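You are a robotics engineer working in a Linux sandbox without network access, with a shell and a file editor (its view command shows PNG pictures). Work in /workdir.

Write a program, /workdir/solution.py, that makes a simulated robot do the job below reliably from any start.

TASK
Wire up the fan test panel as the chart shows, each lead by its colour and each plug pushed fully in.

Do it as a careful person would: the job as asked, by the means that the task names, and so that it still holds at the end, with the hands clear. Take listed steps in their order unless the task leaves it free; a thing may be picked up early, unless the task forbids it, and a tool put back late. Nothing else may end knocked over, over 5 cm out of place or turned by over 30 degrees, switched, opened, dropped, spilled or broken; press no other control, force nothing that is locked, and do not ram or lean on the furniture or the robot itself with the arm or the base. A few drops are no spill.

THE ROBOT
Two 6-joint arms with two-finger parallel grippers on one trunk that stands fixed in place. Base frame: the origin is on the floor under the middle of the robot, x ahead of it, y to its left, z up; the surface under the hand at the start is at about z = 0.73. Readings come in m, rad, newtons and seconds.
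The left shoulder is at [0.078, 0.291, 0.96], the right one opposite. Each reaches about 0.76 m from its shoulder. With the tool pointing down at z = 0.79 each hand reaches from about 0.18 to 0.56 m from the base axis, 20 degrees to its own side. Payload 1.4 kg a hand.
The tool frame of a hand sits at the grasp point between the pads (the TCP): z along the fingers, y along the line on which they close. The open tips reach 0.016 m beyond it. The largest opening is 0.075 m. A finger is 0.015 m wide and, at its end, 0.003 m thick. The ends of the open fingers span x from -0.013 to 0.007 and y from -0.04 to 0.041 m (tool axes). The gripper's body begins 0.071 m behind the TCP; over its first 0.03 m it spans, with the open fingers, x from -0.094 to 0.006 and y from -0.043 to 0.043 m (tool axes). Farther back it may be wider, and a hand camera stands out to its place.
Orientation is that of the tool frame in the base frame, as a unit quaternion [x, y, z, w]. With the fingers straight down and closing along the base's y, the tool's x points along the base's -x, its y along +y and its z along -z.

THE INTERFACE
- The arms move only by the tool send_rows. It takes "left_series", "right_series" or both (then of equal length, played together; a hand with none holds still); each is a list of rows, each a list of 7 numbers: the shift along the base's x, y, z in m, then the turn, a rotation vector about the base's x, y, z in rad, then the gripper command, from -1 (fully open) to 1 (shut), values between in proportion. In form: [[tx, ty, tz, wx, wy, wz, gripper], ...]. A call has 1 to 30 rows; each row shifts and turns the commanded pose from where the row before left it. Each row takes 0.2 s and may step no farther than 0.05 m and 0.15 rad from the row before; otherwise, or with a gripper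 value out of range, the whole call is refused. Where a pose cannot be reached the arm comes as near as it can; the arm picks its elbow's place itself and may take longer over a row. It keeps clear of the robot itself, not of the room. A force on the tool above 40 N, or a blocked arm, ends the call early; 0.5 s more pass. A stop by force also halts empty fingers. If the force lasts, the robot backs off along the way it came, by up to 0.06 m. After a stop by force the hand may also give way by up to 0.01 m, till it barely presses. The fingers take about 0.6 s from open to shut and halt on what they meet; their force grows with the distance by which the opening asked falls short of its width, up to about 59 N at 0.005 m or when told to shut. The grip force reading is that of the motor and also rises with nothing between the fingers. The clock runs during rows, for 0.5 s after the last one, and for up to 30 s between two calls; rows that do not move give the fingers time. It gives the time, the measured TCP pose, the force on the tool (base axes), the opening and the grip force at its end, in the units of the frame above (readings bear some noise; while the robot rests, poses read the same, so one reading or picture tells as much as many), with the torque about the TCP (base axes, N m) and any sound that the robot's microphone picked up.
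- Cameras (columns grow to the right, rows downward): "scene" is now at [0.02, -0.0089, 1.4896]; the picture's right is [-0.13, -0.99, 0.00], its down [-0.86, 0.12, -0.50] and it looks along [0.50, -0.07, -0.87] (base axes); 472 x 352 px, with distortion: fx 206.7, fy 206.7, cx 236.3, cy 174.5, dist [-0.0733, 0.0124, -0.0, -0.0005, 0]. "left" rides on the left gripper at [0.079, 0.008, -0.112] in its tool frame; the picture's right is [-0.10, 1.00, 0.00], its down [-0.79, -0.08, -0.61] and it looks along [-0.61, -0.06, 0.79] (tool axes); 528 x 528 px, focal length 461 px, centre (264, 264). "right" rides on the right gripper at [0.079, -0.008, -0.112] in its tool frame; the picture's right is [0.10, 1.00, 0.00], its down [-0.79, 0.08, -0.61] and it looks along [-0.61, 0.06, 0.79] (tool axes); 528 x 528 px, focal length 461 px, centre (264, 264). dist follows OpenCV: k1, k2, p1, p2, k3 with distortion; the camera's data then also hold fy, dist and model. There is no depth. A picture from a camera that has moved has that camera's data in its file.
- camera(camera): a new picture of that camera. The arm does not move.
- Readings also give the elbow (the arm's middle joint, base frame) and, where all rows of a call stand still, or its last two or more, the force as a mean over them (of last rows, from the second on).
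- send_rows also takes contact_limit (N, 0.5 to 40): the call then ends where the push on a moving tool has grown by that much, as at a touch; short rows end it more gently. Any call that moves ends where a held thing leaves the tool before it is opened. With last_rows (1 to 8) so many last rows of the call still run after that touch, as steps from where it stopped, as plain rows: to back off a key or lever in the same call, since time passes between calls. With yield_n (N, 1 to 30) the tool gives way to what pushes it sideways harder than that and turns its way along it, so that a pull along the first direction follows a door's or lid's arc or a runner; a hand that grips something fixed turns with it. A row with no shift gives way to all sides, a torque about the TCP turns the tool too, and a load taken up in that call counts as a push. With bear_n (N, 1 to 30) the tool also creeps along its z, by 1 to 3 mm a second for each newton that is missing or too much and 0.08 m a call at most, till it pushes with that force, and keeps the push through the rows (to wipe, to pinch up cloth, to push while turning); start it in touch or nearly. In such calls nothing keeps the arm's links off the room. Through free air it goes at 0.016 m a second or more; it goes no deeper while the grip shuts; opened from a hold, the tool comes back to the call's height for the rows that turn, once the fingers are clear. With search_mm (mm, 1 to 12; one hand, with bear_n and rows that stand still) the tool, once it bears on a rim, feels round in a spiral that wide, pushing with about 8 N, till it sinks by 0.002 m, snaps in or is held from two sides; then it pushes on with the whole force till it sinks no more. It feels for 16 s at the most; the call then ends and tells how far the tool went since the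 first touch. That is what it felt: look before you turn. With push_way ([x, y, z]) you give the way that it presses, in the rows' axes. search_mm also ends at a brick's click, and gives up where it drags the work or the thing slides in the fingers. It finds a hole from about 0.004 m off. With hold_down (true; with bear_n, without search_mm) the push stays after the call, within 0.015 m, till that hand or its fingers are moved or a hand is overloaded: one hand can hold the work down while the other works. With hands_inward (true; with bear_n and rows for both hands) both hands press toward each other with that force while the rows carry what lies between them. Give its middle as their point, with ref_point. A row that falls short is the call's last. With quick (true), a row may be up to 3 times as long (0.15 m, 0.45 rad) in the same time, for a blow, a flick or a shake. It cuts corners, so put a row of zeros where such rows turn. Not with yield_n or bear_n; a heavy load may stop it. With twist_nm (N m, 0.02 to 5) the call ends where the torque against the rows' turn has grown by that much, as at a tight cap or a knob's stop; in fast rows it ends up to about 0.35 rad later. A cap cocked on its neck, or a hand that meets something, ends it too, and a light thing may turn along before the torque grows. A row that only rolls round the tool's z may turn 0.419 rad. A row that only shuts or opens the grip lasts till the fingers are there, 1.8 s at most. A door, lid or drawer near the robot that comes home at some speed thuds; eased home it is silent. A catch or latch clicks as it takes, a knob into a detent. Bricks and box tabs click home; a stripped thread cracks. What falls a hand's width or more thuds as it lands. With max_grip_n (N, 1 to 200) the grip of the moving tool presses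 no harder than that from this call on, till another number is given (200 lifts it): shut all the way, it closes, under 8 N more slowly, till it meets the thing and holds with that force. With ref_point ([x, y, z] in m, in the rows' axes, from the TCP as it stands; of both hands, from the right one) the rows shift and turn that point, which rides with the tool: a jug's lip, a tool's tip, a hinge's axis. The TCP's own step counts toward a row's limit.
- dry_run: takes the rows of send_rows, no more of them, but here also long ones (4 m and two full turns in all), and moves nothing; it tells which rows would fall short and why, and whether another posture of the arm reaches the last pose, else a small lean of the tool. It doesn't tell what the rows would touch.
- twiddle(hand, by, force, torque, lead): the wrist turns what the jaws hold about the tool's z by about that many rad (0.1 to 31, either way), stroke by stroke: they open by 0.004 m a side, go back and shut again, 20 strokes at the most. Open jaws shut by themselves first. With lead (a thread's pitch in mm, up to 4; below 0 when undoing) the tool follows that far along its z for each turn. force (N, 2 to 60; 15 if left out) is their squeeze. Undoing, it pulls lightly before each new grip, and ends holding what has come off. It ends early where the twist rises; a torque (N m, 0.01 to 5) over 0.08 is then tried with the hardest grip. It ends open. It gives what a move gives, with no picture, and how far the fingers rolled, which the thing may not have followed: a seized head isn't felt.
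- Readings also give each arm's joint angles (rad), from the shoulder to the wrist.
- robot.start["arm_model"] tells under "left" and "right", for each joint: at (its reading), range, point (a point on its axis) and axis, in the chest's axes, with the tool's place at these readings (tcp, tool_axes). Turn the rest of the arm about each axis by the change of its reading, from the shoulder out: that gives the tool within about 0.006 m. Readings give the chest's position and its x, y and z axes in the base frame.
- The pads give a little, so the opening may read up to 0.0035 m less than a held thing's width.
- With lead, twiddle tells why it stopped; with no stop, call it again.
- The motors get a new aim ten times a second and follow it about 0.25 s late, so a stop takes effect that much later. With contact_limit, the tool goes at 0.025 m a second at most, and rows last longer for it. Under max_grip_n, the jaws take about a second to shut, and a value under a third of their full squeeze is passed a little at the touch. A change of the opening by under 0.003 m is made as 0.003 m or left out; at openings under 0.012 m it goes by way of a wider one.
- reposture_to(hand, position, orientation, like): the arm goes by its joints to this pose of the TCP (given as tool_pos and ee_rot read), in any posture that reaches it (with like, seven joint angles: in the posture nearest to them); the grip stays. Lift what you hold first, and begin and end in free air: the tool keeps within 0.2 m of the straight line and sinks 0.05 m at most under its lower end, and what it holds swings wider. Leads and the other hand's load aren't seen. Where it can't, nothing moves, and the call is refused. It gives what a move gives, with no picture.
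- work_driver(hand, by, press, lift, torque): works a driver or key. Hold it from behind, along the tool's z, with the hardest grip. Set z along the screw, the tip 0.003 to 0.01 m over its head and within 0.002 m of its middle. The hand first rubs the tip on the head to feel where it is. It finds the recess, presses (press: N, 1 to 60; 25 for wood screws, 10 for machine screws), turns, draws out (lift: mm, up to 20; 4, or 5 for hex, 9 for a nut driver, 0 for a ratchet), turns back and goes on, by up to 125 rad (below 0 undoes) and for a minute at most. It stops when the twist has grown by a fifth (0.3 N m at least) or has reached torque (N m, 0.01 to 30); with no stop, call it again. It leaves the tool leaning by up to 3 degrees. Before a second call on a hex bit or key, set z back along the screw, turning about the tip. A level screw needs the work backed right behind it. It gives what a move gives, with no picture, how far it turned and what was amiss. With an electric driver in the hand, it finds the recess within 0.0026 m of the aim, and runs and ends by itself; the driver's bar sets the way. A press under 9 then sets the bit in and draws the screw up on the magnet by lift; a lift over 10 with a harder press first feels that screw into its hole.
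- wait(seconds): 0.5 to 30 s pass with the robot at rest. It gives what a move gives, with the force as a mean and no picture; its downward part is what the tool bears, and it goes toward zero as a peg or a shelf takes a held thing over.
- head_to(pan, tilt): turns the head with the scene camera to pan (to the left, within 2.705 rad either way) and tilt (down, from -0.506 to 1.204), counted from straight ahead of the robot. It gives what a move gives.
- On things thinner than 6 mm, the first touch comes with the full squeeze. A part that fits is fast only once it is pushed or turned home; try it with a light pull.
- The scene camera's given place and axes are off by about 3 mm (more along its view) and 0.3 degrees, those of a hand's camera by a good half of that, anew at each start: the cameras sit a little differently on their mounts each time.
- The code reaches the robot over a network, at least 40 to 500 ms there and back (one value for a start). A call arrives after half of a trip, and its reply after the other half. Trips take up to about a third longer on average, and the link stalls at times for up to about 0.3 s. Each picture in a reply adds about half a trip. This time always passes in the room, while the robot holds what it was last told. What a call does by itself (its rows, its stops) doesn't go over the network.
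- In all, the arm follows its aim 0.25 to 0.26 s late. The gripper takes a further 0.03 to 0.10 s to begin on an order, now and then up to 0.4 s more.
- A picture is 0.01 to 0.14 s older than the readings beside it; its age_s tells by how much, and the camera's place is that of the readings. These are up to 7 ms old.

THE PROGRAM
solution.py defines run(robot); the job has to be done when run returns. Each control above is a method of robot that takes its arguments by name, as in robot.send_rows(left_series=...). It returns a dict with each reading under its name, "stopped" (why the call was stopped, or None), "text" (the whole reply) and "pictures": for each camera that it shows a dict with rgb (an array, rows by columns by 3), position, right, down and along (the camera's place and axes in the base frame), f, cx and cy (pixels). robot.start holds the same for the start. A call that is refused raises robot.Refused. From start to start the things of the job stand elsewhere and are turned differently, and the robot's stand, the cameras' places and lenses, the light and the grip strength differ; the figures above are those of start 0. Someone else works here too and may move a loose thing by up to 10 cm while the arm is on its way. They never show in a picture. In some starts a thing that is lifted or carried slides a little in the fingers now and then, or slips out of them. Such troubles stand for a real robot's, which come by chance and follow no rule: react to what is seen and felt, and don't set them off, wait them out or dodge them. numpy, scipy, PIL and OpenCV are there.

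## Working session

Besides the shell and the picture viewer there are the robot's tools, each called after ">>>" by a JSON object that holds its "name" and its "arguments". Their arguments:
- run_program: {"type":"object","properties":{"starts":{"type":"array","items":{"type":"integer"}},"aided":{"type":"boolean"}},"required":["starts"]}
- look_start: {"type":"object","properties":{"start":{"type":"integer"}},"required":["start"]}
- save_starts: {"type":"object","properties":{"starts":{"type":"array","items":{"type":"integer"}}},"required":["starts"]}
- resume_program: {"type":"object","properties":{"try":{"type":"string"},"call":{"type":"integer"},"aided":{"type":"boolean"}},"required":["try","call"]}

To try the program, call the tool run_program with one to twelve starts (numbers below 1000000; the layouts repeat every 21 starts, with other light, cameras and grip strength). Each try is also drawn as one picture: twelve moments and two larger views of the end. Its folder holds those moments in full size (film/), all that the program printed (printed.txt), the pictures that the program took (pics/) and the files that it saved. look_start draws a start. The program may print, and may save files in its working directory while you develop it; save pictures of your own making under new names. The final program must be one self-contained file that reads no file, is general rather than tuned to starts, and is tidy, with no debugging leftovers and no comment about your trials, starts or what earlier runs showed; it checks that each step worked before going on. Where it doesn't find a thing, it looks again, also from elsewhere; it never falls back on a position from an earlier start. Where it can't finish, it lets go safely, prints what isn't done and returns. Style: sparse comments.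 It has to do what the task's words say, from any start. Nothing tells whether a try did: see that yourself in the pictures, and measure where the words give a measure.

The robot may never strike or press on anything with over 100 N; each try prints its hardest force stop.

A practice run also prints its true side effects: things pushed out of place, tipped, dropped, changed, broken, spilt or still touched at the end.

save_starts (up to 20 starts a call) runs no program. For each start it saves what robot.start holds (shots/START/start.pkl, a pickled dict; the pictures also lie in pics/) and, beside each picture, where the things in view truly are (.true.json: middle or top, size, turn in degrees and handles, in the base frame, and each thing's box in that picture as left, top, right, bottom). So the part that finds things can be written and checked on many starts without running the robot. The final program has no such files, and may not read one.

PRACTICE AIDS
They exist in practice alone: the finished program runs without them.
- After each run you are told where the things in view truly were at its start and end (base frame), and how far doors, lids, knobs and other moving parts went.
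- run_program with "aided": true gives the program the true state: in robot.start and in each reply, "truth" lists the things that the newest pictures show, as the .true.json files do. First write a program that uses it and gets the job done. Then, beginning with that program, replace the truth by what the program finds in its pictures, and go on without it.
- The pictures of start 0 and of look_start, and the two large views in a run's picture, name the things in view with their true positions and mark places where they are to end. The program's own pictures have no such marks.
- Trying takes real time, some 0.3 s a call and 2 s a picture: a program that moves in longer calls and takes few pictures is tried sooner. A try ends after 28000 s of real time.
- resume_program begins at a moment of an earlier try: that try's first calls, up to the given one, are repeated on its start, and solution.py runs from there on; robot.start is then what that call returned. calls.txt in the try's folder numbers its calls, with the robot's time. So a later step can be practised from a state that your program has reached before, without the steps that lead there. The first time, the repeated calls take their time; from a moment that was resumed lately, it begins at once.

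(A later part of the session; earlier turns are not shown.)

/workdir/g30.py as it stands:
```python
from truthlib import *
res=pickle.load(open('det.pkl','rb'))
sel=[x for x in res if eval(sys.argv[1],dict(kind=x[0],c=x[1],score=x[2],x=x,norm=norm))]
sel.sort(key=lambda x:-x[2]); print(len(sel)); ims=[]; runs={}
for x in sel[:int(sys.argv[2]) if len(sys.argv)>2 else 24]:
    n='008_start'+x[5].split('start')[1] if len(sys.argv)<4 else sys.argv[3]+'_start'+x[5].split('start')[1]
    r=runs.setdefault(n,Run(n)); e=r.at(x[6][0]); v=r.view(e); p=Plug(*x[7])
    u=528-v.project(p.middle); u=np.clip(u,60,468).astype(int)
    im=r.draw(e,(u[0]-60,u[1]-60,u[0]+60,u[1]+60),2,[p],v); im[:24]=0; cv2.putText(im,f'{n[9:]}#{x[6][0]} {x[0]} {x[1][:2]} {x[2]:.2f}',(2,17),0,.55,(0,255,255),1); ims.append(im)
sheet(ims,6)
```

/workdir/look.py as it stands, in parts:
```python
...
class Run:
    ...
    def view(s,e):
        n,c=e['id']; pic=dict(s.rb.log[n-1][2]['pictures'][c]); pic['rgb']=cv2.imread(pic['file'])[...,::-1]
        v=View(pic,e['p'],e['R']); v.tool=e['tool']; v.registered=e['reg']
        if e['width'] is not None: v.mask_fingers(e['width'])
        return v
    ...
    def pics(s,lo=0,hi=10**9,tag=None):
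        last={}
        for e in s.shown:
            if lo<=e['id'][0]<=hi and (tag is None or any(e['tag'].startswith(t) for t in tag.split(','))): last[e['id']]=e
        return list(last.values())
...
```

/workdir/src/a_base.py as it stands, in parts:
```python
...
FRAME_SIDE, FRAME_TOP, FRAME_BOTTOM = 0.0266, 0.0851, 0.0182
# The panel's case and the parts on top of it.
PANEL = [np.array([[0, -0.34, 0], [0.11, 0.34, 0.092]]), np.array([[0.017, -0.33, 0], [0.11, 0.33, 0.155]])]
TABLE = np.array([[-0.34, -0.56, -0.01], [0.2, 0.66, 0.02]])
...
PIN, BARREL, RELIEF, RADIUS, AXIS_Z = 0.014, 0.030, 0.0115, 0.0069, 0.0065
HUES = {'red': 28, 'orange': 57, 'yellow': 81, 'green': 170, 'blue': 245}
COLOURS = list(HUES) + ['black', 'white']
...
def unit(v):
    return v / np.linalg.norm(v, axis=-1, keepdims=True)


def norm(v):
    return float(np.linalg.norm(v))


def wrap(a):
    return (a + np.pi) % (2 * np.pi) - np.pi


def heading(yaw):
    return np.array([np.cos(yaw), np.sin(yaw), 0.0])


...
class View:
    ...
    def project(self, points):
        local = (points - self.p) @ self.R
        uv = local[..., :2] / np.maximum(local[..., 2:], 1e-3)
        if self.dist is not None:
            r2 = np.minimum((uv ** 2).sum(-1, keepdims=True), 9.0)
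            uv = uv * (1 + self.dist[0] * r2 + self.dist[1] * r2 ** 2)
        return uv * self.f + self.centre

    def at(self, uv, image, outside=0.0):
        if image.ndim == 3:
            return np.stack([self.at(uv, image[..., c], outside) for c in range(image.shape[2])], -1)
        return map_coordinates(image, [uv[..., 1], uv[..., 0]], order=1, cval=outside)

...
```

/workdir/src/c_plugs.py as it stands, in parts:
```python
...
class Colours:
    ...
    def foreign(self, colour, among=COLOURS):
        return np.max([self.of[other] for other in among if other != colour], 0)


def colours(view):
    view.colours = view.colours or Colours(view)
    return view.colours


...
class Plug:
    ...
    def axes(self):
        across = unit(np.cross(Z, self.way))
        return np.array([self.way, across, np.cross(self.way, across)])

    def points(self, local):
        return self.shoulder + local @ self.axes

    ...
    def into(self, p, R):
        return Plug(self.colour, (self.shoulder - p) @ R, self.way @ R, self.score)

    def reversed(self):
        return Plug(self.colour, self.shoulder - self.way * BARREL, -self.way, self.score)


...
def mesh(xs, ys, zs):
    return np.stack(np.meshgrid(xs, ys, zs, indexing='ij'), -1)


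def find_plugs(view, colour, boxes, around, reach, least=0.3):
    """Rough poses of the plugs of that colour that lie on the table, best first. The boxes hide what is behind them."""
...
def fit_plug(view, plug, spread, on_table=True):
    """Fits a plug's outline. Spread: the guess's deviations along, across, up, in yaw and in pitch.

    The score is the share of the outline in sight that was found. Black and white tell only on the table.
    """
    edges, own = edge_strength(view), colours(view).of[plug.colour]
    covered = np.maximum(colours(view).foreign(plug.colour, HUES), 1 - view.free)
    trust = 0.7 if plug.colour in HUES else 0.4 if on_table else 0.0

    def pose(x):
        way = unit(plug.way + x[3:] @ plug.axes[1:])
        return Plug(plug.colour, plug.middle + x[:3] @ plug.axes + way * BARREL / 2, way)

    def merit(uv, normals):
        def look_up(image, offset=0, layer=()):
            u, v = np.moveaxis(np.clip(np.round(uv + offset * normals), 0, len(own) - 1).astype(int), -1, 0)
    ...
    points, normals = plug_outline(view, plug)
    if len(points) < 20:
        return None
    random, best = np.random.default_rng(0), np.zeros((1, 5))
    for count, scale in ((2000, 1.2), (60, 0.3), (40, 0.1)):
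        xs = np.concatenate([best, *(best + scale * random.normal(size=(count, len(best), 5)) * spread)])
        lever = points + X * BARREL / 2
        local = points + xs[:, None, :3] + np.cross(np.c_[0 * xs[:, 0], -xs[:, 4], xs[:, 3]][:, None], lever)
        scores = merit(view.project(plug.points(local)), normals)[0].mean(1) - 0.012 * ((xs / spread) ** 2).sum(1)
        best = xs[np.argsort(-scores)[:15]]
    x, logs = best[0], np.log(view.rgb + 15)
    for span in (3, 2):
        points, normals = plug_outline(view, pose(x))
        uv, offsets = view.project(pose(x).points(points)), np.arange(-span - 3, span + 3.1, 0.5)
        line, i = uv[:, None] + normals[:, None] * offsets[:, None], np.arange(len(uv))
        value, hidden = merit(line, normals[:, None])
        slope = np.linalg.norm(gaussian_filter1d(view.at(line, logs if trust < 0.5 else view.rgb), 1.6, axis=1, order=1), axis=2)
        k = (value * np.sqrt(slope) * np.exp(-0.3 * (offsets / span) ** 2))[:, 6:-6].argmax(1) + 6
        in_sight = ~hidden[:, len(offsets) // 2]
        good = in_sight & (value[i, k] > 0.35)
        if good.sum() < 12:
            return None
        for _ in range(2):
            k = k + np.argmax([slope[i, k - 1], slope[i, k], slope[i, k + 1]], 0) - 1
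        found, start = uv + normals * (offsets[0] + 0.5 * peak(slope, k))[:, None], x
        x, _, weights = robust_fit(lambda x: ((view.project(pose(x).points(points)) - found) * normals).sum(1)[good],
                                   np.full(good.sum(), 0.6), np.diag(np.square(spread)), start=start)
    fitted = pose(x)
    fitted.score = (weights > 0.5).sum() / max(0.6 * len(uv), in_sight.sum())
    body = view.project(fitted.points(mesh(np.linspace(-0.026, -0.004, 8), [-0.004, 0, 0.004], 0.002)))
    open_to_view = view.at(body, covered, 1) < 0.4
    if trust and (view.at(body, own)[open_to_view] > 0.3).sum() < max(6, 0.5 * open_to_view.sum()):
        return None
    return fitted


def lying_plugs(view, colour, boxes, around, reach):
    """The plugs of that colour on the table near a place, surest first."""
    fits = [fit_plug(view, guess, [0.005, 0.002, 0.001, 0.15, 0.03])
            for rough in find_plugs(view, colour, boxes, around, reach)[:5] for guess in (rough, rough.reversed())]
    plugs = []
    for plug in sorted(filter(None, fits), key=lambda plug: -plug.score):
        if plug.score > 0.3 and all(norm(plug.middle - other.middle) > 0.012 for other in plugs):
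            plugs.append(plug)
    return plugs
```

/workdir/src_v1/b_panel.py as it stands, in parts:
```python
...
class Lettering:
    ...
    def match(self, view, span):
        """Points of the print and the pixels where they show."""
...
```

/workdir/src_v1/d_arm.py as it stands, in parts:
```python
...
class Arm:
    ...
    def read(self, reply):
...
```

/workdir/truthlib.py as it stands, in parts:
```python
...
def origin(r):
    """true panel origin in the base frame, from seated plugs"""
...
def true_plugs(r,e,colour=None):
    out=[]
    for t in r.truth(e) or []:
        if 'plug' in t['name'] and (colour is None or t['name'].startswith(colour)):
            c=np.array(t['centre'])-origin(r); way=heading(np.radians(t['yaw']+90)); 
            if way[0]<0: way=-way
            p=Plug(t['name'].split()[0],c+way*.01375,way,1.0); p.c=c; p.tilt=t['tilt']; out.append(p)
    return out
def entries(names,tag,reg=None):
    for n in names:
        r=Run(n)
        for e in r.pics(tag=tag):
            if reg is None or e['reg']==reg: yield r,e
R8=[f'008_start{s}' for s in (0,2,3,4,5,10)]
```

View /workdir/v/a.png

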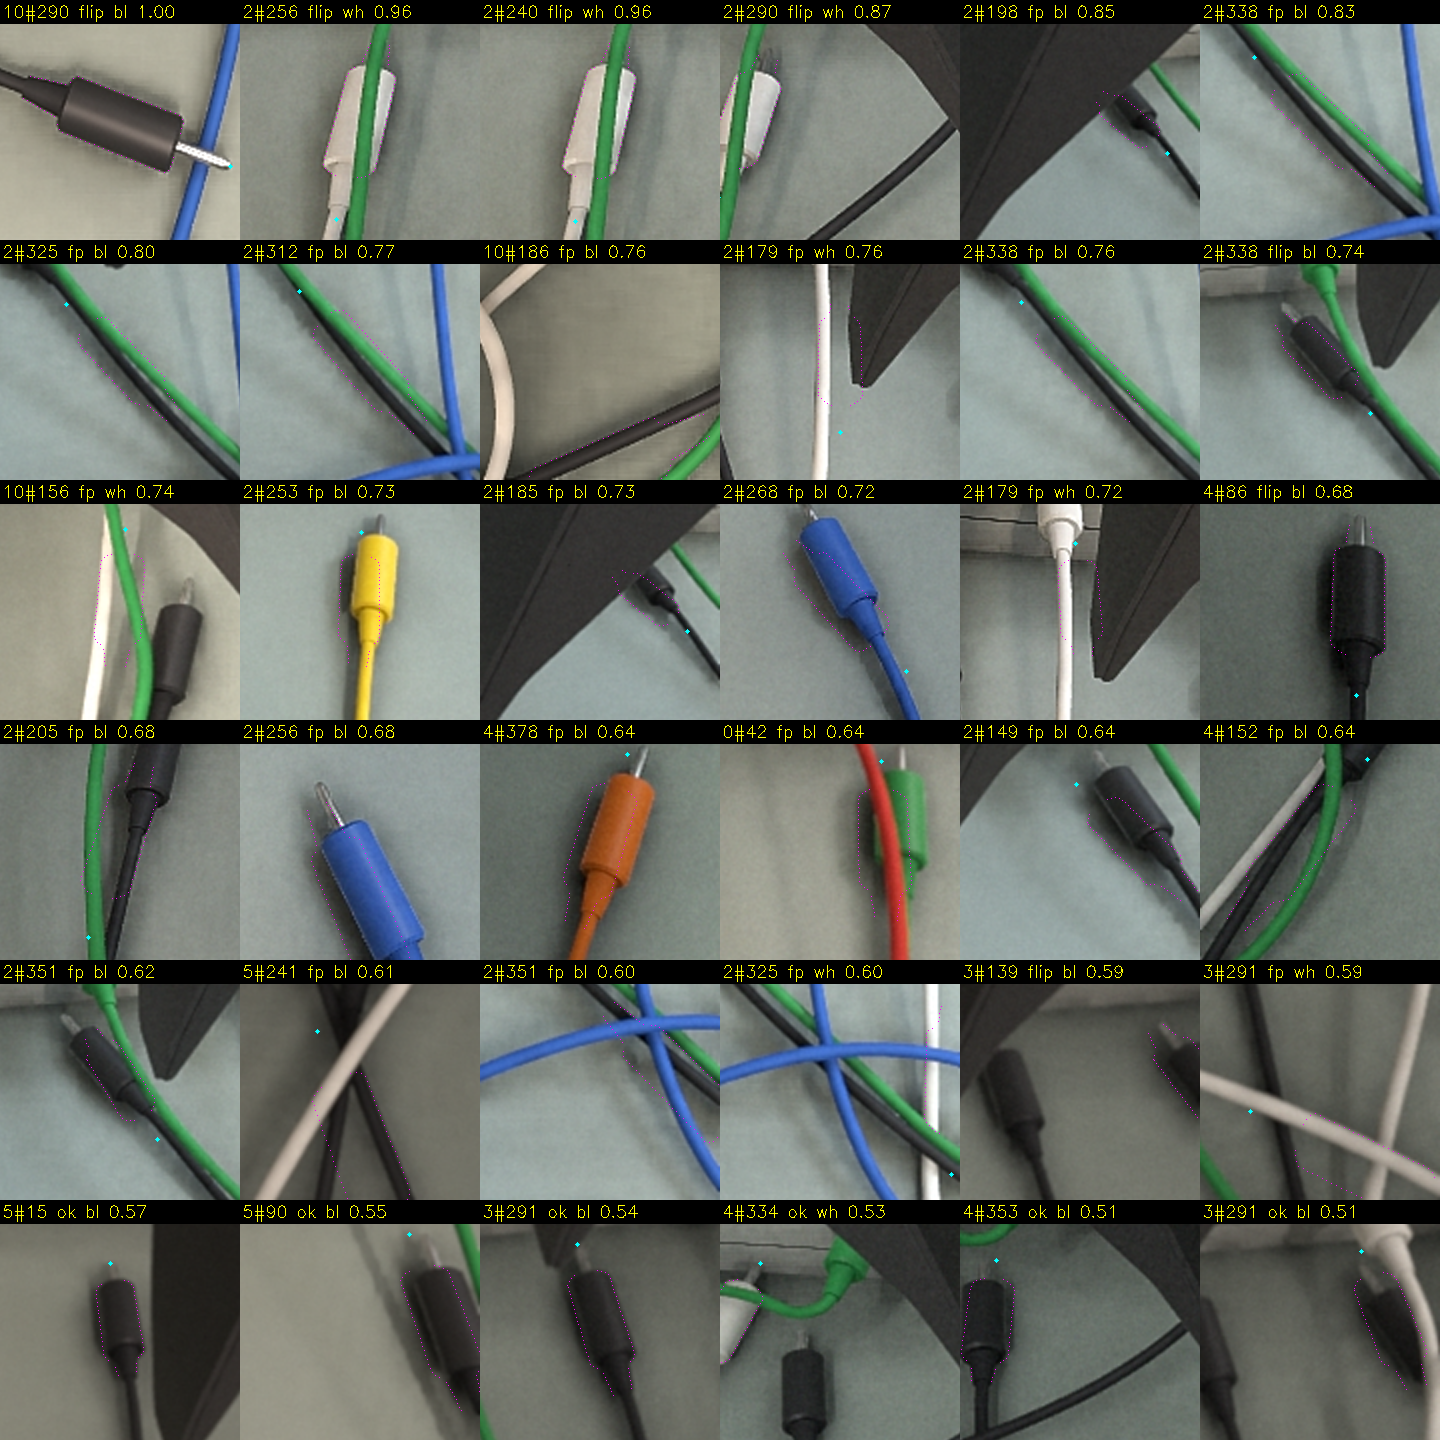

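```bash
cd /workdir && python3 - <<'E'
s=open('src/c_plugs.py').read()
a=s.index("    body = view.project(fitted.points(mesh(")
s=s[:a]+'''    return fitted


def filled(view, plug):
    """Whether the barrel shows the plug's own colour wherever no cord lies over it."""
    sight = unit(plug.middle - view.p)
    across = unit(np.cross(sight, plug.way))
    body = plug.middle + mesh(np.linspace(-0.011, 0.011, 9), np.linspace(-0.0048, 0.0048, 5), 0)[..., :2] @ [plug.way, across]
    uv = view.project(body)
    own = (view.at(uv, colours(view).of[plug.colour] * view.free) > 0.4).mean()
    other = (view.at(uv, np.maximum(colours(view).foreign(plug.colour), 1 - view.free), 1) > 0.3).mean()
    return own > 0.4 and own + other > (0.7 if plug.colour == 'white' else 0.85)


def has_tail(view, plug):
    """How clearly a cord leaves the plug's rear."""
    own = np.maximum(colours(view).of[plug.colour], 0.4 * colours(view).foreign(plug.colour))
    rays = mesh(np.linspace(-0.3, 0.3, 9), np.linspace(0.004, 0.032, 8), 0)[:, :, 0]
    local = np.stack([-BARREL - rays[..., 1], rays[..., 0] * rays[..., 1], -0.1 * rays[..., 1]], -1)
    uv = view.project(plug.points(local))
    return np.where(view.at(uv, view.free) > 0.99, view.at(uv, own), 0.4).mean(1).max()


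def lying_plugs(view, colour, boxes, around, reach):
    """The plugs of that colour on the table near a place, surest first."""
    fits = [fit_plug(view, guess, [0.005, 0.002, 0.001, 0.15, 0.03])
            for rough in find_plugs(view, colour, boxes, around, reach)[:6] for guess in (rough, rough.reversed())]
    fits = [plug for plug in fits if plug and plug.score > 0.4 and filled(view, plug) and has_tail(view, plug) > 0.3]
    plugs = []
    for plug in sorted(fits, key=lambda plug: -plug.score - 0.6 * has_tail(view, plug)):
        if all(norm(plug.middle - other.middle) > 0.012 for other in plugs):
            plugs.append(plug)
    return plugs
'''
open('src/c_plugs.py','w').write(s)
E
python3 g29.py | tail -9; python3 g30.py "c in ('black','white') and (kind in('flip','miss') or kind=='fp' and score>.4)" 24
```

```text
    miss 0
black 90 score pct [0.45 0.61 0.84 0.99] err [ 0.47  0.52 -0.72] [1.09 1.09 1.16] yaw 2.3
    flip [0.66]
    fp [0.85 0.8  0.76 0.68 0.68 0.67 0.64 0.55 0.54 0.54 0.5  0.5  0.49 0.48]
    miss 4
white 47 score pct [0.51 0.92 0.97 1.  ] err [-0.63  0.25  1.34] [0.6  0.51 0.99] yaw 1.0
    flip [0.87]
    fp [0.53 0.47]
    miss 4
36
```

View /workdir/v/a.png

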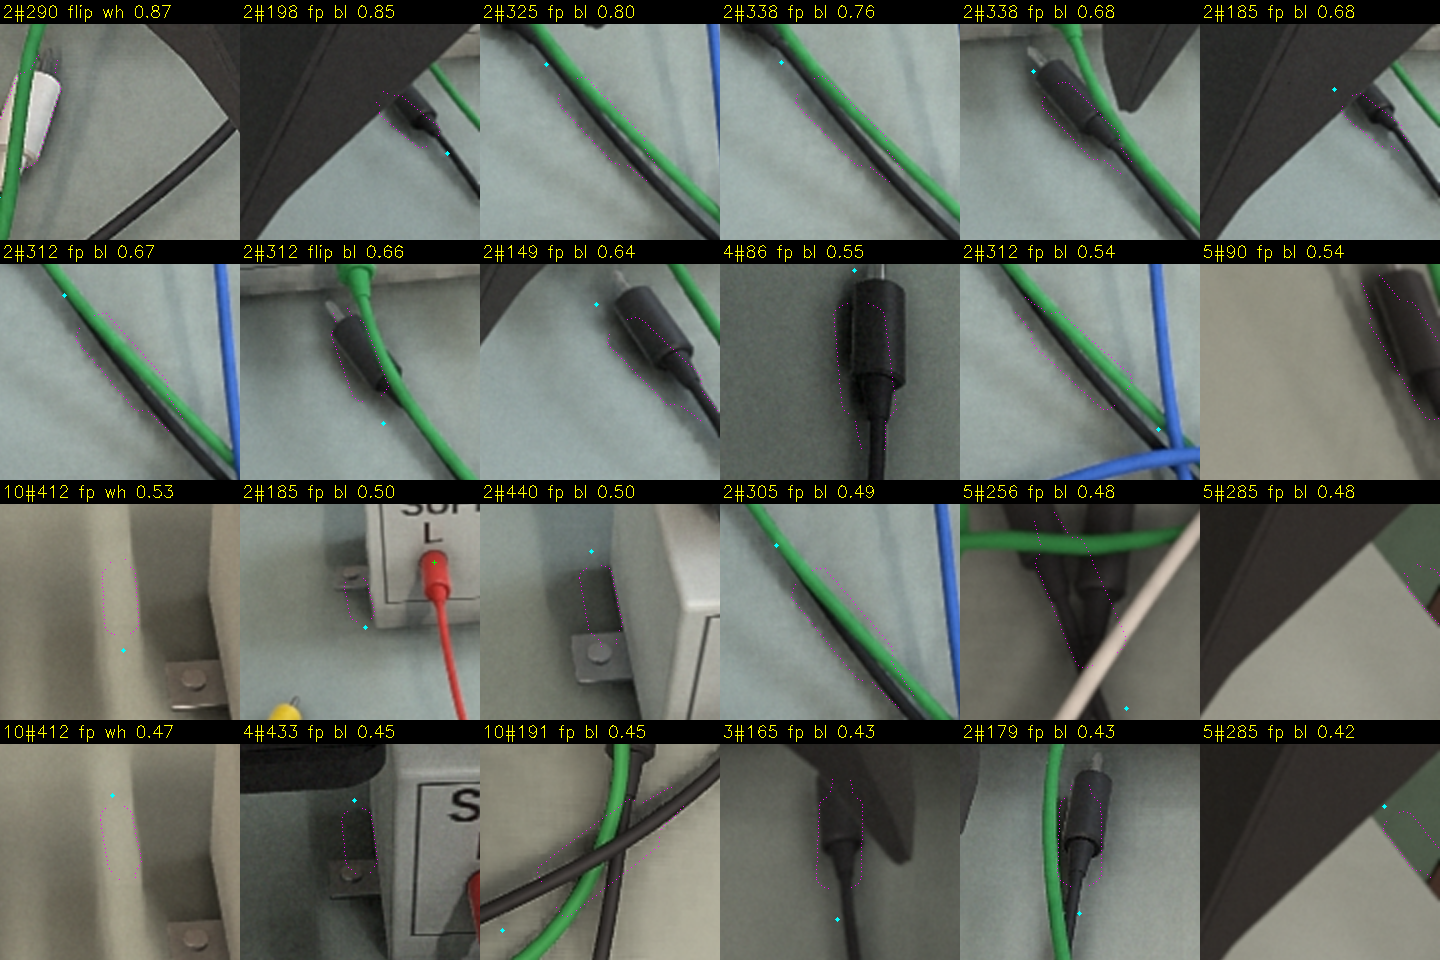

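```bash
cd /workdir && python3 - <<'E'
s=open('src/c_plugs.py').read()
s=s.replace("""    fitted.score = (weights > 0.5).sum() / max(0.6 * len(uv), in_sight.sum())
""","""    good[good] = weights > 0.5
    fitted.score = good.sum() / max(0.7 * len(uv), in_sight.sum())
    front = (points[:, 0] > -0.0015) & (normals @ unit(view.project(fitted.tip) - view.project(fitted.middle)) > 0.5)
    if on_table and good[front].sum() < 2:
        fitted.score /= 2
""").replace("0.4 if on_table else 0.0","0.5 if on_table else 0.0").replace("logs if trust < 0.5 else view.rgb","view.rgb if plug.colour in HUES else logs")
s=s.replace("""        if all(norm(plug.middle - other.middle) > 0.012 for other in plugs):
            plugs.append(plug)
    return plugs
""","""        if not any(plug.overlaps(other) for other in plugs):
            plugs.append(plug)
    return plugs
""").replace("""        if not any(plug.overlaps(other) for other in plugs):
            plugs.append(plug)
    return plugs


def plug_outline""","""        if all(norm(plug.middle - other.middle) > 0.012 for other in plugs):
            plugs.append(plug)
    return plugs


def plug_outline""")
s=s.replace("""    def reversed(self):""","""    def overlaps(self, other):
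        a, b = (plug.points(np.outer(np.linspace(-BARREL, 0, 7), X))[:, :2] for plug in (self, other))
        return np.linalg.norm(a[:, None] - b, axis=2).min() < 0.0085

    def reversed(self):""")
open('src/c_plugs.py','w').write(s)
s=open('src/a_base.py').read()
s=s.replace("""# The panel's case and the parts on top of it.
PANEL = [np.array([[0, -0.34, 0], [0.11, 0.34, 0.092]]), np.array([[0.017, -0.33, 0], [0.11, 0.33, 0.155]])]""","""# The panel's case, the parts on top of it and its feet.
PANEL = [np.array([[0, -0.34, 0], [0.11, 0.34, 0.092]]), np.array([[0.017, -0.33, 0], [0.11, 0.33, 0.155]]),
         np.array([[0.008, -0.36, 0], [0.11, 0.36, 0.008]])]""")
open('src/a_base.py','w').write(s)
E
cat > g31.py <<'E'
from truthlib import *
rng=np.random.default_rng(1); res=[]
for r,e in entries(R8,'hover',True):
    if not e['plugs']: continue
    p0=r.plugs(e)[0]; tp=[p for p in true_plugs(r,e,p0.colour) if norm(p.middle-p0.middle)<.015]
    if not tp or (p0.colour in HUES and rng.random()<.6): continue
    t=tp[0]; v=r.view(e)
    if abs(wrap(t.yaw-p0.yaw))>1.5: t=Plug(t.colour,t.c-t.way*.01375,-t.way)
    g=Plug(t.colour,np.r_[t.shoulder[:2]+rng.normal(size=2)*.002,AXIS_Z],heading(t.yaw+rng.normal()*.04))
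    f=fit_plug(v,g,[.005,.004,.0008,.1,.02])
    if f is None: res.append(('miss',t.colour,0,0,0,r.d[-11:],e['id'],(t.colour,t.shoulder,t.way))); continue
    res.append(('ok',t.colour,f.score,(f.shoulder-t.shoulder)@t.axes.T,wrap(f.yaw-t.yaw),r.d[-11:],e['id'],(f.colour,f.shoulder,f.way)))
pickle.dump(res,open('det.pkl','wb'))
for c in COLOURS:
    ok=[x for x in res if x[0]=='ok' and x[1]==c]
    if ok: print(c,len(ok),'score pct',np.percentile([x[2] for x in ok],[0,10,25,50]),'err',np.mean([x[3] for x in ok],0)*1000,np.std([x[3] for x in ok],0)*1000,'max',np.abs([x[3] for x in ok]).max(0)*1000,'yaw',np.degrees(np.std([x[4] for x in ok])).round(1),'miss',len([x for x in res if x[0]=='miss' and x[1]==c]))
E
cat > g32.py <<'E'
from truthlib import *
rng=np.random.default_rng(1); res=[]
for r,e in list(entries(R8,'held',True)):
    if not e['plugs']: continue
    p0=r.plugs(e)[0]; tp=[p for p in true_plugs(r,e,p0.colour) if norm(p.middle-p0.middle)<.02]
    if not tp or (p0.colour in HUES and rng.random()<.6): continue
    t=tp[0]; v=r.view(e); a=np.radians(t.tilt-90); way=t.way*np.cos(a)+Z*np.sin(a)*float(sys.argv[1]); t=Plug(t.colour,t.c+way*.01375,way)
    own=t.into(*v.tool)
    if abs(own.shoulder[1])>.003: continue
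    g=Plug(t.colour,t.shoulder+rng.normal(size=3)*[.001,.0003,.001],unit(t.way+Z*rng.normal()*.015))
    out=[]
    for spread in ([.0012,.0005,.0012,.01,.02],[.005,.0007,.003,.02,.12]):
        f=fit_plug(v,g,spread,False)
        out.append(np.r_[f.score,(f.tip-t.tip)*1000] if f else np.array([0,np.nan,np.nan,np.nan]))
    res.append((t.colour,out))
for c in COLOURS:
    for j in (0,1):
        a=np.array([x[1][j] for x in res if x[0]==c])
        if len(a): print(c,j,len(a),'score',np.percentile(a[:,0],[0,10,25,50]),'tip err',np.nanmean(a[:,1:],0),np.nanstd(a[:,1:],0),'max',np.nanmax(abs(a[:,1:]),0))
E
(python3 g32.py 1 > o32.txt &) ; python3 g31.py; sleep 20; cat o32.txt
```

```text
red 1 score pct [1. 1. 1. 1.] err [-1.79 -0.13  1.42] [0. 0. 0.] max [1.79 0.13 1.42] yaw 0.0 miss 0
orange 1 score pct [1. 1. 1. 1.] err [-1.94  0.72  1.06] [0. 0. 0.] max [1.94 0.72 1.06] yaw 0.0 miss 0
yellow 6 score pct [0.31 0.33 0.5  0.96] err [-2.6   0.25  1.85] [0.87 0.17 0.59] max [3.89 0.38 2.67] yaw 0.4 miss 0
green 6 score pct [0.83 0.87 0.91 0.94] err [0.13 0.27 0.23] [1.17 0.18 0.49] max [2.09 0.46 0.74] yaw 0.3 miss 0
blue 9 score pct [0.77 0.84 0.9  0.98] err [-0.12 -0.42  0.53] [1.01 0.32 0.64] max [2.01 0.88 1.31] yaw 0.3 miss 0
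black 18 score pct [0.24 0.31 0.38 0.71] err [-1.04  0.45  0.99] [4.42 1.04 2.65] max [10.02  2.45  7.26] yaw 1.0 miss 0
white 13 score pct [0.52 0.9  0.94 1.  ] err [-2.69  0.06  1.74] [0.65 0.46 1.04] max [3.95 1.31 2.65] yaw 2.2 miss 0
```

```bash
cd /workdir && sleep 30; cat o32.txt; python3 g30.py "score<.8" 18
```

```text
red 0 23 score [0.51 0.52 0.55 0.6 ] tip err [ 0.58 -0.42 -0.06] [0.98 0.54 0.52] max [2.74 1.77 1.39]
red 1 23 score [0.55 0.58 0.65 0.73] tip err [ 8.44 -0.6  -1.28] [3.47 2.74 1.08] max [14.75  8.11  3.14]
orange 0 3 score [0.48 0.49 0.51 0.54] tip err [ 0.09  0.6  -0.45] [1.02 0.45 0.78] max [1.46 1.24 1.46]
orange 1 3 score [0.59 0.61 0.65 0.7 ] tip err [ 9.01  1.18 -2.01] [7.63 0.73 1.81] max [14.91  2.06  3.53]
yellow 0 5 score [0.57 0.58 0.61 0.7 ] tip err [-0.34 -0.2   0.4 ] [0.62 0.33 0.28] max [1.32 0.5  0.89]
yellow 1 5 score [0.62 0.64 0.67 0.7 ] tip err [ 0.2  -0.34  0.27] [2.77 0.49 0.56] max [4.08 0.96 1.05]
green 0 12 score [0.45 0.49 0.51 0.55] tip err [-0.09 -0.06 -0.03] [0.78 0.45 0.53] max [1.16 1.12 1.11]
green 1 12 score [0.45 0.48 0.53 0.56] tip err [ 2.5   0.59 -0.39] [4.09 1.79 1.01] max [12.84  6.22  3.29]
blue 0 4 score [0.58 0.58 0.59 0.59] tip err [ 0.67  0.03 -0.05] [0.63 0.5  0.34] max [1.71 0.85 0.55]
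blue 1 4 score [0.59 0.61 0.65 0.69] tip err [ 5.18 -1.61 -0.65] [0.95 1.87 0.45] max [5.92 3.86 1.1 ]
black 0 13 score [0.32 0.37 0.44 0.48] tip err [0.24 0.58 0.15] [1.1  0.39 0.43] max [1.83 1.03 0.95]
black 1 13 score [0.33 0.52 0.56 0.59] tip err [4.61 1.02 0.24] [2.18 0.94 0.83] max [8.15 2.36 1.69]
white 0 53 score [0.22 0.46 0.58 0.76] tip err [-1.63 -0.04  0.3 ] [1.5  0.47 0.77] max [4.23 1.06 2.35]
white 1 53 score [0.32 0.57 0.7  0.76] tip err [-0.3  -0.09 -4.28] [4.71 0.85 3.97] max [11.06  3.23 11.85]
14
```

View /workdir/v/a.png

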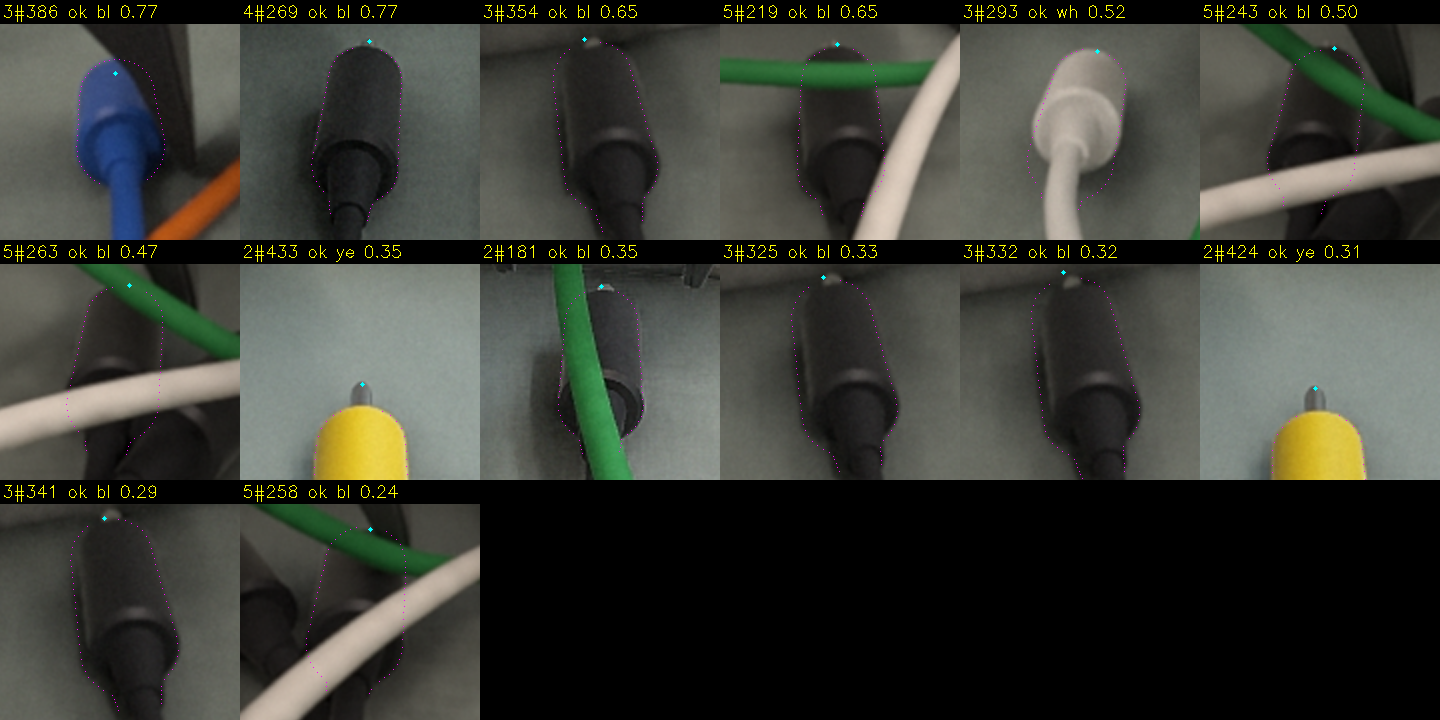

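```bash
cd /workdir && python3 - <<'E'
s=open('src/c_plugs.py').read()
s=s.replace("""np.full(good.sum(), 0.6), np.diag(np.square(spread)), start=start)""","""np.full(good.sum(), 0.6), np.diag(np.square(spread)) * weight, start=start)""")
s=s.replace("""    x, logs = best[0], np.log(view.rgb + 15)
""","""    # Neighbouring edge points err alike, the more so where a shadow passes for the plug.
    x, logs, weight = best[0], np.log(view.rgb + 15), 0.25 if plug.colour in HUES else 0.06
""").replace("max(0.7 * len(uv), in_sight.sum())","max((0.7 if on_table else 0.4) * len(uv), in_sight.sum())")
s=s.replace("0.012 * ((xs / spread) ** 2).sum(1)","0.015 * ((xs / spread) ** 2).sum(1)")
open('src/c_plugs.py','w').write(s)
E
sed -i 's/\[.005,.0007,.003,.02,.12\]/[.002,.0005,.004,.01,.12]/' g32.py; sed -i 's/\[.005,.004,.0008,.1,.02\]/[.003,.004,.0007,.1,.02]/' g31.py
(python3 g32.py 1 > o32.txt &) ; python3 g31.py; python3 g29.py | grep -A3 -E '^(black|white|yellow)'; cat o32.txt
```

```text
red 1 score pct [1. 1. 1. 1.] err [-0.85 -0.17  1.01] [0. 0. 0.] max [0.85 0.17 1.01] yaw 0.0 miss 0
orange 1 score pct [1. 1. 1. 1.] err [-1.13  0.77  0.76] [0. 0. 0.] max [1.13 0.77 0.76] yaw 0.0 miss 0
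yellow 6 score pct [0.31 0.33 0.5  0.96] err [-0.98  0.29  1.09] [0.52 0.13 0.5 ] max [1.8  0.48 1.77] yaw 0.7 miss 0
green 6 score pct [0.84 0.87 0.9  0.92] err [-0.05  0.27  0.32] [0.46 0.16 0.22] max [0.74 0.45 0.51] yaw 0.3 miss 0
blue 9 score pct [0.77 0.84 0.91 0.98] err [ 0.04 -0.42  0.46] [0.9  0.33 0.63] max [1.74 0.94 1.21] yaw 0.3 miss 0
black 18 score pct [0.13 0.22 0.33 0.69] err [-0.64  0.23  0.34] [1.08 0.77 0.54] max [2.29 1.92 1.41] yaw 1.0 miss 0
white 13 score pct [0.44 0.86 0.94 0.98] err [-0.34  0.03  0.56] [0.7  0.46 1.15] max [1.35 1.4  3.3 ] yaw 2.2 miss 0
yellow 12 score pct [0.55 0.67 0.84 1.  ] err [-0.43  0.63  0.85] [0.35 0.13 0.16] yaw 0.7
    flip []
    fp []
    miss 0
--
black 89 score pct [0.44 0.58 0.78 0.97] err [-0.19  0.45  0.41] [0.84 1.38 0.3 ] yaw 2.5
    flip [0.68 0.55 0.46]
    fp [0.69 0.67 0.6  0.56]
    miss 1
white 43 score pct [0.68 0.92 0.96 1.  ] err [ 0.15  0.14 -0.02] [0.63 0.38 0.91] yaw 0.8
    flip [0.85 0.85]
    fp []
    miss 4
red 0 23 score [0.56 0.57 0.65 0.73] tip err [-0.19 -0.35 -0.03] [0.75 0.39 0.41] max [1.7  1.32 0.95]
red 1 23 score [0.56 0.61 0.65 0.77] tip err [ 0.76 -0.32  0.04] [1.1  0.6  0.49] max [3.23 1.88 1.14]
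orange 0 3 score [0.46 0.48 0.5  0.54] tip err [ 0.04  0.9  -0.64] [0.68 0.46 0.79] max [0.91 1.33 1.44]
orange 1 3 score [0.49 0.54 0.63 0.78] tip err [ 1.02  0.71 -0.75] [1.31 0.36 0.83] max [2.59 1.18 1.35]
yellow 0 5 score [0.86 0.88 0.9  0.9 ] tip err [-0.13 -0.15  0.34] [0.55 0.27 0.26] max [1.02 0.37 0.77]
yellow 1 5 score [0.82 0.84 0.88 0.88] tip err [-0.18 -0.14  0.42] [0.58 0.27 0.29] max [0.99 0.37 0.9 ]
green 0 12 score [0.73 0.76 0.8  0.84] tip err [-0.27 -0.06 -0.01] [0.7  0.47 0.56] max [1.27 1.11 1.39]
green 1 12 score [0.7  0.73 0.8  0.81] tip err [-0.06 -0.02  0.01] [0.83 0.5  0.58] max [1.59 1.42 1.39]
blue 0 4 score [0.72 0.73 0.74 0.76] tip err [ 0.4   0.09 -0.08] [0.69 0.5  0.35] max [1.52 0.7  0.63]
blue 1 4 score [0.71 0.73 0.75 0.77] tip err [ 0.99 -0.11 -0.07] [0.66 0.52 0.36] max [1.84 0.76 0.64]
black 0 13 score [0.43 0.57 0.62 0.64] tip err [ 0.21  0.29 -0.33] [1.   0.25 0.44] max [1.95 0.68 0.86]
black 1 13 score [0.47 0.53 0.6  0.66] tip err [0.27 0.34 0.05] [0.96 0.33 0.47] max [2.08 0.98 1.02]
white 0 53 score [0.3  0.56 0.68 0.79] tip err [-0.44 -0.1  -0.04] [0.84 0.3  0.51] max [2.17 0.6  1.73]
white 1 53 score [0.44 0.62 0.67 0.78] tip err [-0.1  -0.09 -3.97] [1.27 0.37 3.79] max [ 4.08  1.72 11.56]
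```

```bash
cd /workdir && sed -i 's/good\[good\] = weights > 0.5/good[good] = weights > 0.3/' src/c_plugs.py && for s in 0 2 3 4 5 10; do echo "start $s: $(grep -E '^seat [0-9]+ ' runs/008_start$s/notes.txt | awk '{printf "%s%s ", $2, ($0~/snap/?"*":"")}')"; done; grep -B2 -E '^seat [0-9]+ ' runs/008_start5/notes.txt | grep -v '^--' | cut -c1-190 | head -40
```

```text
start 0: 21* 24 21 24* 27 21 24 27 30* 34 21* 24 21 24 27 30 34 34 
start 2: 21* 24 21* 24 21* 24 21 24 27 30* 34 21* 24 21* 24 21* 24 
start 3: 21* 24 21 24 27* 30 21* 24 21* 24 21 24 27* 30 21 24 27 30 34 34 21 24 27* 30 21* 24 
start 4: 21* 24 21* 24 21* 24 21* 24 21 24 27 30 34 34 21* 24 21 24 27 30 34* 34 21* 24 21* 24 21* 24 21* 24 21 24 27 30 34* 34 21* 24 
start 5: 21* 24 21 24 27 30 34 34 21* 24 21* 24 21* 24 21 24 27 30 34 34 21 24 27 30* 34 21* 24 
start 10: 21* 24 21 24* 27 21* 24 21* 24 21 24* 27 21* 24 21* 24 21 24* 27 21* 24 21* 24 21* 24 21 24* 27 
   #34 send_rows t=53.8 
      left at [-35.44 304.77  55.51] lag [  1.91   9.94 -18.32  34.88  13.86   4.34] F [-1.7  0.2 -1.6] w 11.800 snap
seat 21 tip [12.96 -0.68  3.93] snap
   #35 send_rows t=58.5 
      left at [-34.99 304.52  55.54] lag [  0.34  12.91 -18.26  21.24   5.36   4.46] F [-2.2  0.6 -1.6] w 11.800 
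seat 24 tip [13.29 -0.75  3.38] 
   #56 send_rows t=89.7 
      left at [-40.38 194.22  56.16] lag [-1.42  9.07 -6.32  9.55  5.9   1.8 ] F [-2.5 -0.5  0. ] w 11.800 
seat 21 tip [ 7.96 -1.18  3.37] 
   #57 send_rows t=93.0 stopped in row 13 (left hand): the arm was blocked; the commanded pose is now the measured one
      left at [-40.49 194.09  56.26] lag [0. 0. 0. 0. 0. 0.] F [ 0.3 -0.2 -5. ] w 11.800 
seat 24 tip [ 7.8  -1.33  3.25] 
   #58 send_rows t=96.4 stopped in row 12 (left hand): the arm was blocked; the commanded pose is now the measured one
      left at [-38.49 194.2   55.69] lag [0. 0. 0. 0. 0. 0.] F [-1.1 -0.7 -4.9] w 11.800 
seat 27 tip [ 9.78 -1.13  2.6 ] 
   #59 send_rows t=99.6 stopped in row 12 (left hand): the arm was blocked; the commanded pose is now the measured one
      left at [-38.4  194.2   55.78] lag [0. 0. 0. 0. 0. 0.] F [-0.6 -0.3 -5.4] w 11.800 
seat 30 tip [ 9.83 -1.14  2.53] 
   #60 send_rows t=102.8 stopped in row 12 (left hand): the arm was blocked; the commanded pose is now the measured one
      left at [-38.2  193.89  56.16] lag [0. 0. 0. 0. 0. 0.] F [-2.7 -0.6 -6.5] w 11.800 
seat 34 tip [10.03 -1.44  2.89] 
   #61 send_rows t=106.1 stopped in row 12 (left hand): the arm was blocked; the commanded pose is now the measured one
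      left at [-36.12 193.81  55.59] lag [0. 0. 0. 0. 0. 0.] F [-2.1 -1.1 -6.3] w 11.800 
seat 34 tip [12.14 -1.59  2.44] 
   #84 send_rows t=139.2 
      left at [-27.91  73.62  55.81] lag [-3.78 -2.39 -0.91 20.49 -4.12  4.92] F [-4.7  0.4  1. ] w 11.800 snap
seat 21 tip [14.34 -1.63  0.54] snap
   #85 send_rows t=143.9 
      left at [-27.47  73.49  56.58] lag [-5.36  3.51 -6.09 12.81 -4.73  3.7 ] F [ 1.4 -0.5 -2.1] w 11.800 
seat 24 tip [14.7  -1.74  1.08] 
   #109 send_rows t=180.1 
      left at [ -23.57 -115.9    60.57] lag [ -6.87   0.67  -5.58  24.03 -22.63  10.51] F [-3.3  0.6 -0.4] w 11.500 snap
seat 21 tip [16.53 -1.09  1.59] snap
   #110 send_rows t=183.8 
      left at [ -23.27 -115.82   60.32] lag [ -6.17  -1.83  -1.45  17.79 -20.1   10.03] F [-1.8  0.   1.5] w 11.500 
seat 24 tip [16.75 -1.02  1.17] 
   #164 send_rows t=254.9 
      left at [-30.32 154.27  54.09] lag [-3.55 -1.8   1.26 31.81 -4.17 -2.87] F [-6.2 -1.   1.8] w 11.800 snap
seat 21 tip [14.94 -0.83  4.23] snap
   #165 send_rows t=258.9 
```

```bash
cd /workdir && cat > g33.py <<'E'
from truthlib import *
for n in R8+['007_start2','007_start10']:
    try: r=Run(n); e=r.pics(tag='scene')[0]
    except Exception as x: continue
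    v=r.view(e); tp=[]
    st=r.rb.start; o=origin(r)
    out=[]
    for c in COLOURS:
        own=[p.c for p in true_plugs(r,e,c)]
        f=find_plugs(v,c,PANEL,(-0.1,0),(0.22,0.58),least=.15)[:4]
        out.append(c[:3]+':'+','.join('%.2f%s'%(p.score,'' if not own else '+' if min(norm((p.middle-q)[:2]) for q in own)<.02 else 'X') for p in f))
    print(n,' '.join(out))
E
python3 g33.py
```

```text
008_start0 red:0.84+,0.76+,0.49X,0.34X ora:0.74,0.72,0.58,0.54 yel:0.86+,0.84+,0.23X,0.23X gre:0.67+,0.66+,0.16X,0.16X blu:0.90,0.87,0.23,0.22 bla:0.92+,0.87+,0.82+,0.39X whi:0.89+,0.86+,0.30X,0.27X
008_start2 red:0.85+,0.84+,0.28X,0.27X ora:0.73,0.62,0.16 yel:0.80+,0.79+,0.25X,0.23X gre:0.79+,0.76+,0.18X,0.18X blu:0.86,0.86,0.22,0.21 bla:0.87+,0.85+,0.41X,0.40X whi:0.89+,0.86+,0.35X,0.33X
008_start3 red:0.91+,0.91+,0.33X,0.29X ora:0.88,0.87,0.84,0.65 yel:0.91+,0.89+,0.30X,0.28X gre:0.85+,0.82+,0.19X,0.17X blu:0.93,0.85,0.31,0.28 bla:0.91X,0.90+,0.90+,0.82X whi:0.93+,0.82+,0.60X,0.43X
008_start4 red:0.90+,0.89+,0.32X,0.28X ora:0.90,0.86,0.60,0.54 yel:0.90+,0.88+,0.36X,0.34X gre:0.86+,0.85+,0.19X,0.19X blu:0.96,0.93,0.27,0.25 bla:0.92+,0.91+,0.38X,0.35X whi:0.99+,0.96+,0.43X,0.42X
008_start5 red:0.98+,0.97+,0.42X,0.41X ora:0.96,0.92,0.31,0.30 yel:0.95+,0.92+,0.40X,0.39X gre:0.96+,0.92+,0.24X,0.24X blu:1.02,0.98,0.57,0.52 bla:0.97+,0.95+,0.93X,0.71X whi:1.06X,0.99+,0.93X,0.92X
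008_start10 red:0.89+,0.88+,0.28X,0.27X ora:0.83,0.83,0.20,0.20 yel:0.86+,0.83+,0.26X,0.25X gre:0.86+,0.79+,0.18X,0.16X blu:0.95,0.90,0.24,0.24 bla:1.01X,0.94+,0.89+,0.75X whi:1.00+,0.99+,0.88X,0.78X
```

```bash
cd /workdir && cat > g34.py <<'E'
from truthlib import *
import re
for n in sys.argv[1:] or R8:
    r=Run(n); L=open(r.d+'/notes.txt').read().split('\n'); o=origin(r)
    call=None; out=[]
    for i,l in enumerate(L):
        m=re.match(r'\s+#(\d+) ',l)
        if m: call=int(m[1])
        if re.match(r'seat \d+ ',l):
            f=int(l.split()[1]); n_,k,rep=r.rb.log[call-1]; side=list(k)[0][:-7]; tp=np.array(rep[side+'_tool_pos'])
            def tr(rep):
                pl=[t for t in rep.get('truth',[]) if 'plug' in t['name']]; t=min(pl,key=lambda t:norm(t['centre']-tp-[.02,0,-.01]))
                return None if norm(t['centre']-tp-[.02,0,-.01])>.025 else '%d/%+d/%+d'%(round((t['centre'][0]-o[0])*1000+28),t['tilt']-90,(t['yaw']+180)%180-90)
            if f==21:
                if out: print(*out)
                out=[n[-7:],call,side[0],'y%.2f'%tp[1],tr(r.rb.log[call-2][2]),'|']; snapped=False
            if not snapped: out.append(f"{f}:{tr(rep)}{'*' if 'snap' in l else ''}{'S' if rep['stopped'] else ''} z{float(l.split('[')[1].split(']')[0].split()[2]):.1f}")
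            snapped=snapped or 'snap' in l
    print(*out)
E
python3 g34.py | grep -v None
```

```text
_start0 36 l y0.20 8/+3/+0 | 21:14/+1/+0* z0.6
_start0 58 l y0.30 8/+2/+0 | 21:10/+1/+0 z0.9 24:14/+1/+0*S z1.4
_start0 102 r y-0.11 8/+2/+0 | 21:10/-1/+0 z-0.9 24:10/-1/+0 z-0.9 27:11/-2/+0S z-0.1 30:14/-1/+0*S z-0.2
_start0 127 l y0.08 8/+3/+0 | 21:14/+1/+0* z1.1
_start2 28 l y0.19 9/+1/+0 | 21:14/-1/+0* z2.1
_start2 47 l y0.31 9/-1/+0 | 21:14/-2/+0* z2.9
_start2 72 r y-0.12 8/+2/+0 | 21:14/-2/+0* z1.1
_start2 98 l y0.07 7/-3/+0 | 21:8/-5/+0 z2.4 24:8/-4/+0 z2.7 27:8/-4/+0S z2.3 30:14/-1/+0*S z2.5
_start2 128 l y-0.04 8/-1/+0 | 21:14/-1/+0* z1.2
_start2 224 r y-0.20 9/+0/-1 | 21:14/-2/+0* z0.6
_start3 72 l y0.45 10/+2/+0 | 21:14/+0/+0* z0.5
_start3 108 l y0.34 4/+1/+1 | 21:10/-1/+1 z2.9 24:11/-2/+1 z2.7 27:14/-2/+0*S z2.9
_start3 133 l y0.04 8/+3/+0 | 21:14/+1/+0* z0.3
_start3 158 l y0.23 8/+3/+1 | 21:14/+0/+1* z0.5
_start3 193 l y0.12 9/+1/+1 | 21:10/-2/+1 z1.6 24:11/-2/+1 z1.9 27:14/-2/+1*S z1.8
_start3 310 l y0.31 1/+15/-7 | 21:4/+32/-4 z-2.4 24:5/+32/-4 z-1.6 27:6/+39/-3 z0.6 30:13/+81/-3 z15.7 34:14/+81/-2S z18.4 34:13/+81/-2S z16.6
_start3 500 l y0.27 5/+0/+0 | 21:10/-2/+1 z3.6 24:10/-3/+1S z3.3 27:14/-1/+1*S z2.7
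_start3 529 l y0.08 9/-2/+1 | 21:14/-2/+0* z3.9
_start4 33 l y0.35 10/+1/+0 | 21:14/+0/+0* z1.9
_start4 54 l y0.24 8/+2/+0 | 21:14/+0/+0* z0.6
_start4 80 l y-0.07 8/+2/+0 | 21:14/+0/+0* z-0.0
_start4 102 l y0.13 9/-1/+0 | 21:14/-2/+0* z2.2
_start4 141 r y0.01 6/+36/-3 | 21:5/+35/-4 z5.6 24:5/+35/-4 z4.7 27:5/+35/-4S z3.6 30:5/+35/-5 z1.8 34:5/+34/-4 z-0.5 34:4/+34/-4 z-2.8
_start4 259 l y0.21 10/-1/+0 | 21:14/-1/+1* z0.9
_start4 286 r y-0.15 8/-3/-1 | 21:8/-4/+0 z3.4 24:9/-4/+0S z2.6 27:10/-4/+0S z2.3 30:11/-3/+0S z2.0 34:14/-2/+0*S z1.4
_start4 347 r y0.05 8/+3/+0 | 21:14/+2/+0* z0.0
_start4 462 l y0.16 8/-1/+1 | 21:10/-2/+1 z2.7 24:11/-2/+1 z2.3 27:11/-3/+0S z2.5 30:11/-3/+0S z2.7 34:14/-1/+0*S z1.6
_start4 488 l y-0.03 9/+2/+1 | 21:14/+0/+0* z0.7
_start5 34 l y0.46 9/-1/+0 | 21:14/-2/+0* z3.9
_start5 56 l y0.35 5/+1/+0 | 21:9/-4/+0 z3.4 24:9/-4/+0S z3.2 27:10/-3/+0S z2.6 30:10/-3/+0S z2.5 34:10/-3/+0S z2.9 34:12/-2/+0S z2.4
_start5 84 l y0.22 9/+0/+0 | 21:14/+0/+0* z0.5
_start5 109 l y0.03 9/-2/-1 | 21:14/-2/-1* z1.6
_start5 164 l y0.31 6/+8/+0 | 21:14/-1/+0* z4.2
_start5 334 r y-0.00 8/-2/+0 | 21:9/-3/+0 z3.7 24:12/-2/+0 z3.5 27:13/-2/+0S z2.8 30:14/-2/+0*S z1.8
_start5 358 r y-0.11 8/+3/+0 | 21:14/+1/+0* z-0.2
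start10 34 l y0.35 9/+1/+0 | 21:14/-2/+0* z2.4
start10 66 l y0.25 8/+2/+0 | 21:10/+0/+0 z2.1 24:14/+0/+0*S z1.6
start10 93 l y-0.06 9/+3/+0 | 21:14/+0/+0* z-0.3
start10 113 l y0.13 8/+3/+0 | 21:14/+1/+0* z-0.3
start10 148 r y0.02 8/+2/-1 | 21:11/+1/-1 z-0.2 24:14/+1/-1* z0.2
start10 176 l y0.21 7/+2/+1 | 21:14/+1/+0* z-0.2
start10 319 r y0.07 8/+2/-1 | 21:14/+1/-1* z0.3
start10 343 l y0.32 5/+1/+0 | 21:11/+1/+0 z0.5 24:14/+0/+0* z0.6
start10 437 l y0.17 8/+3/+1 | 21:14/+1/+0* z0.2
start10 462 l y-0.02 4/+2/+0 | 21:11/+1/+0 z0.5 24:14/+1/+0* z1.3
```

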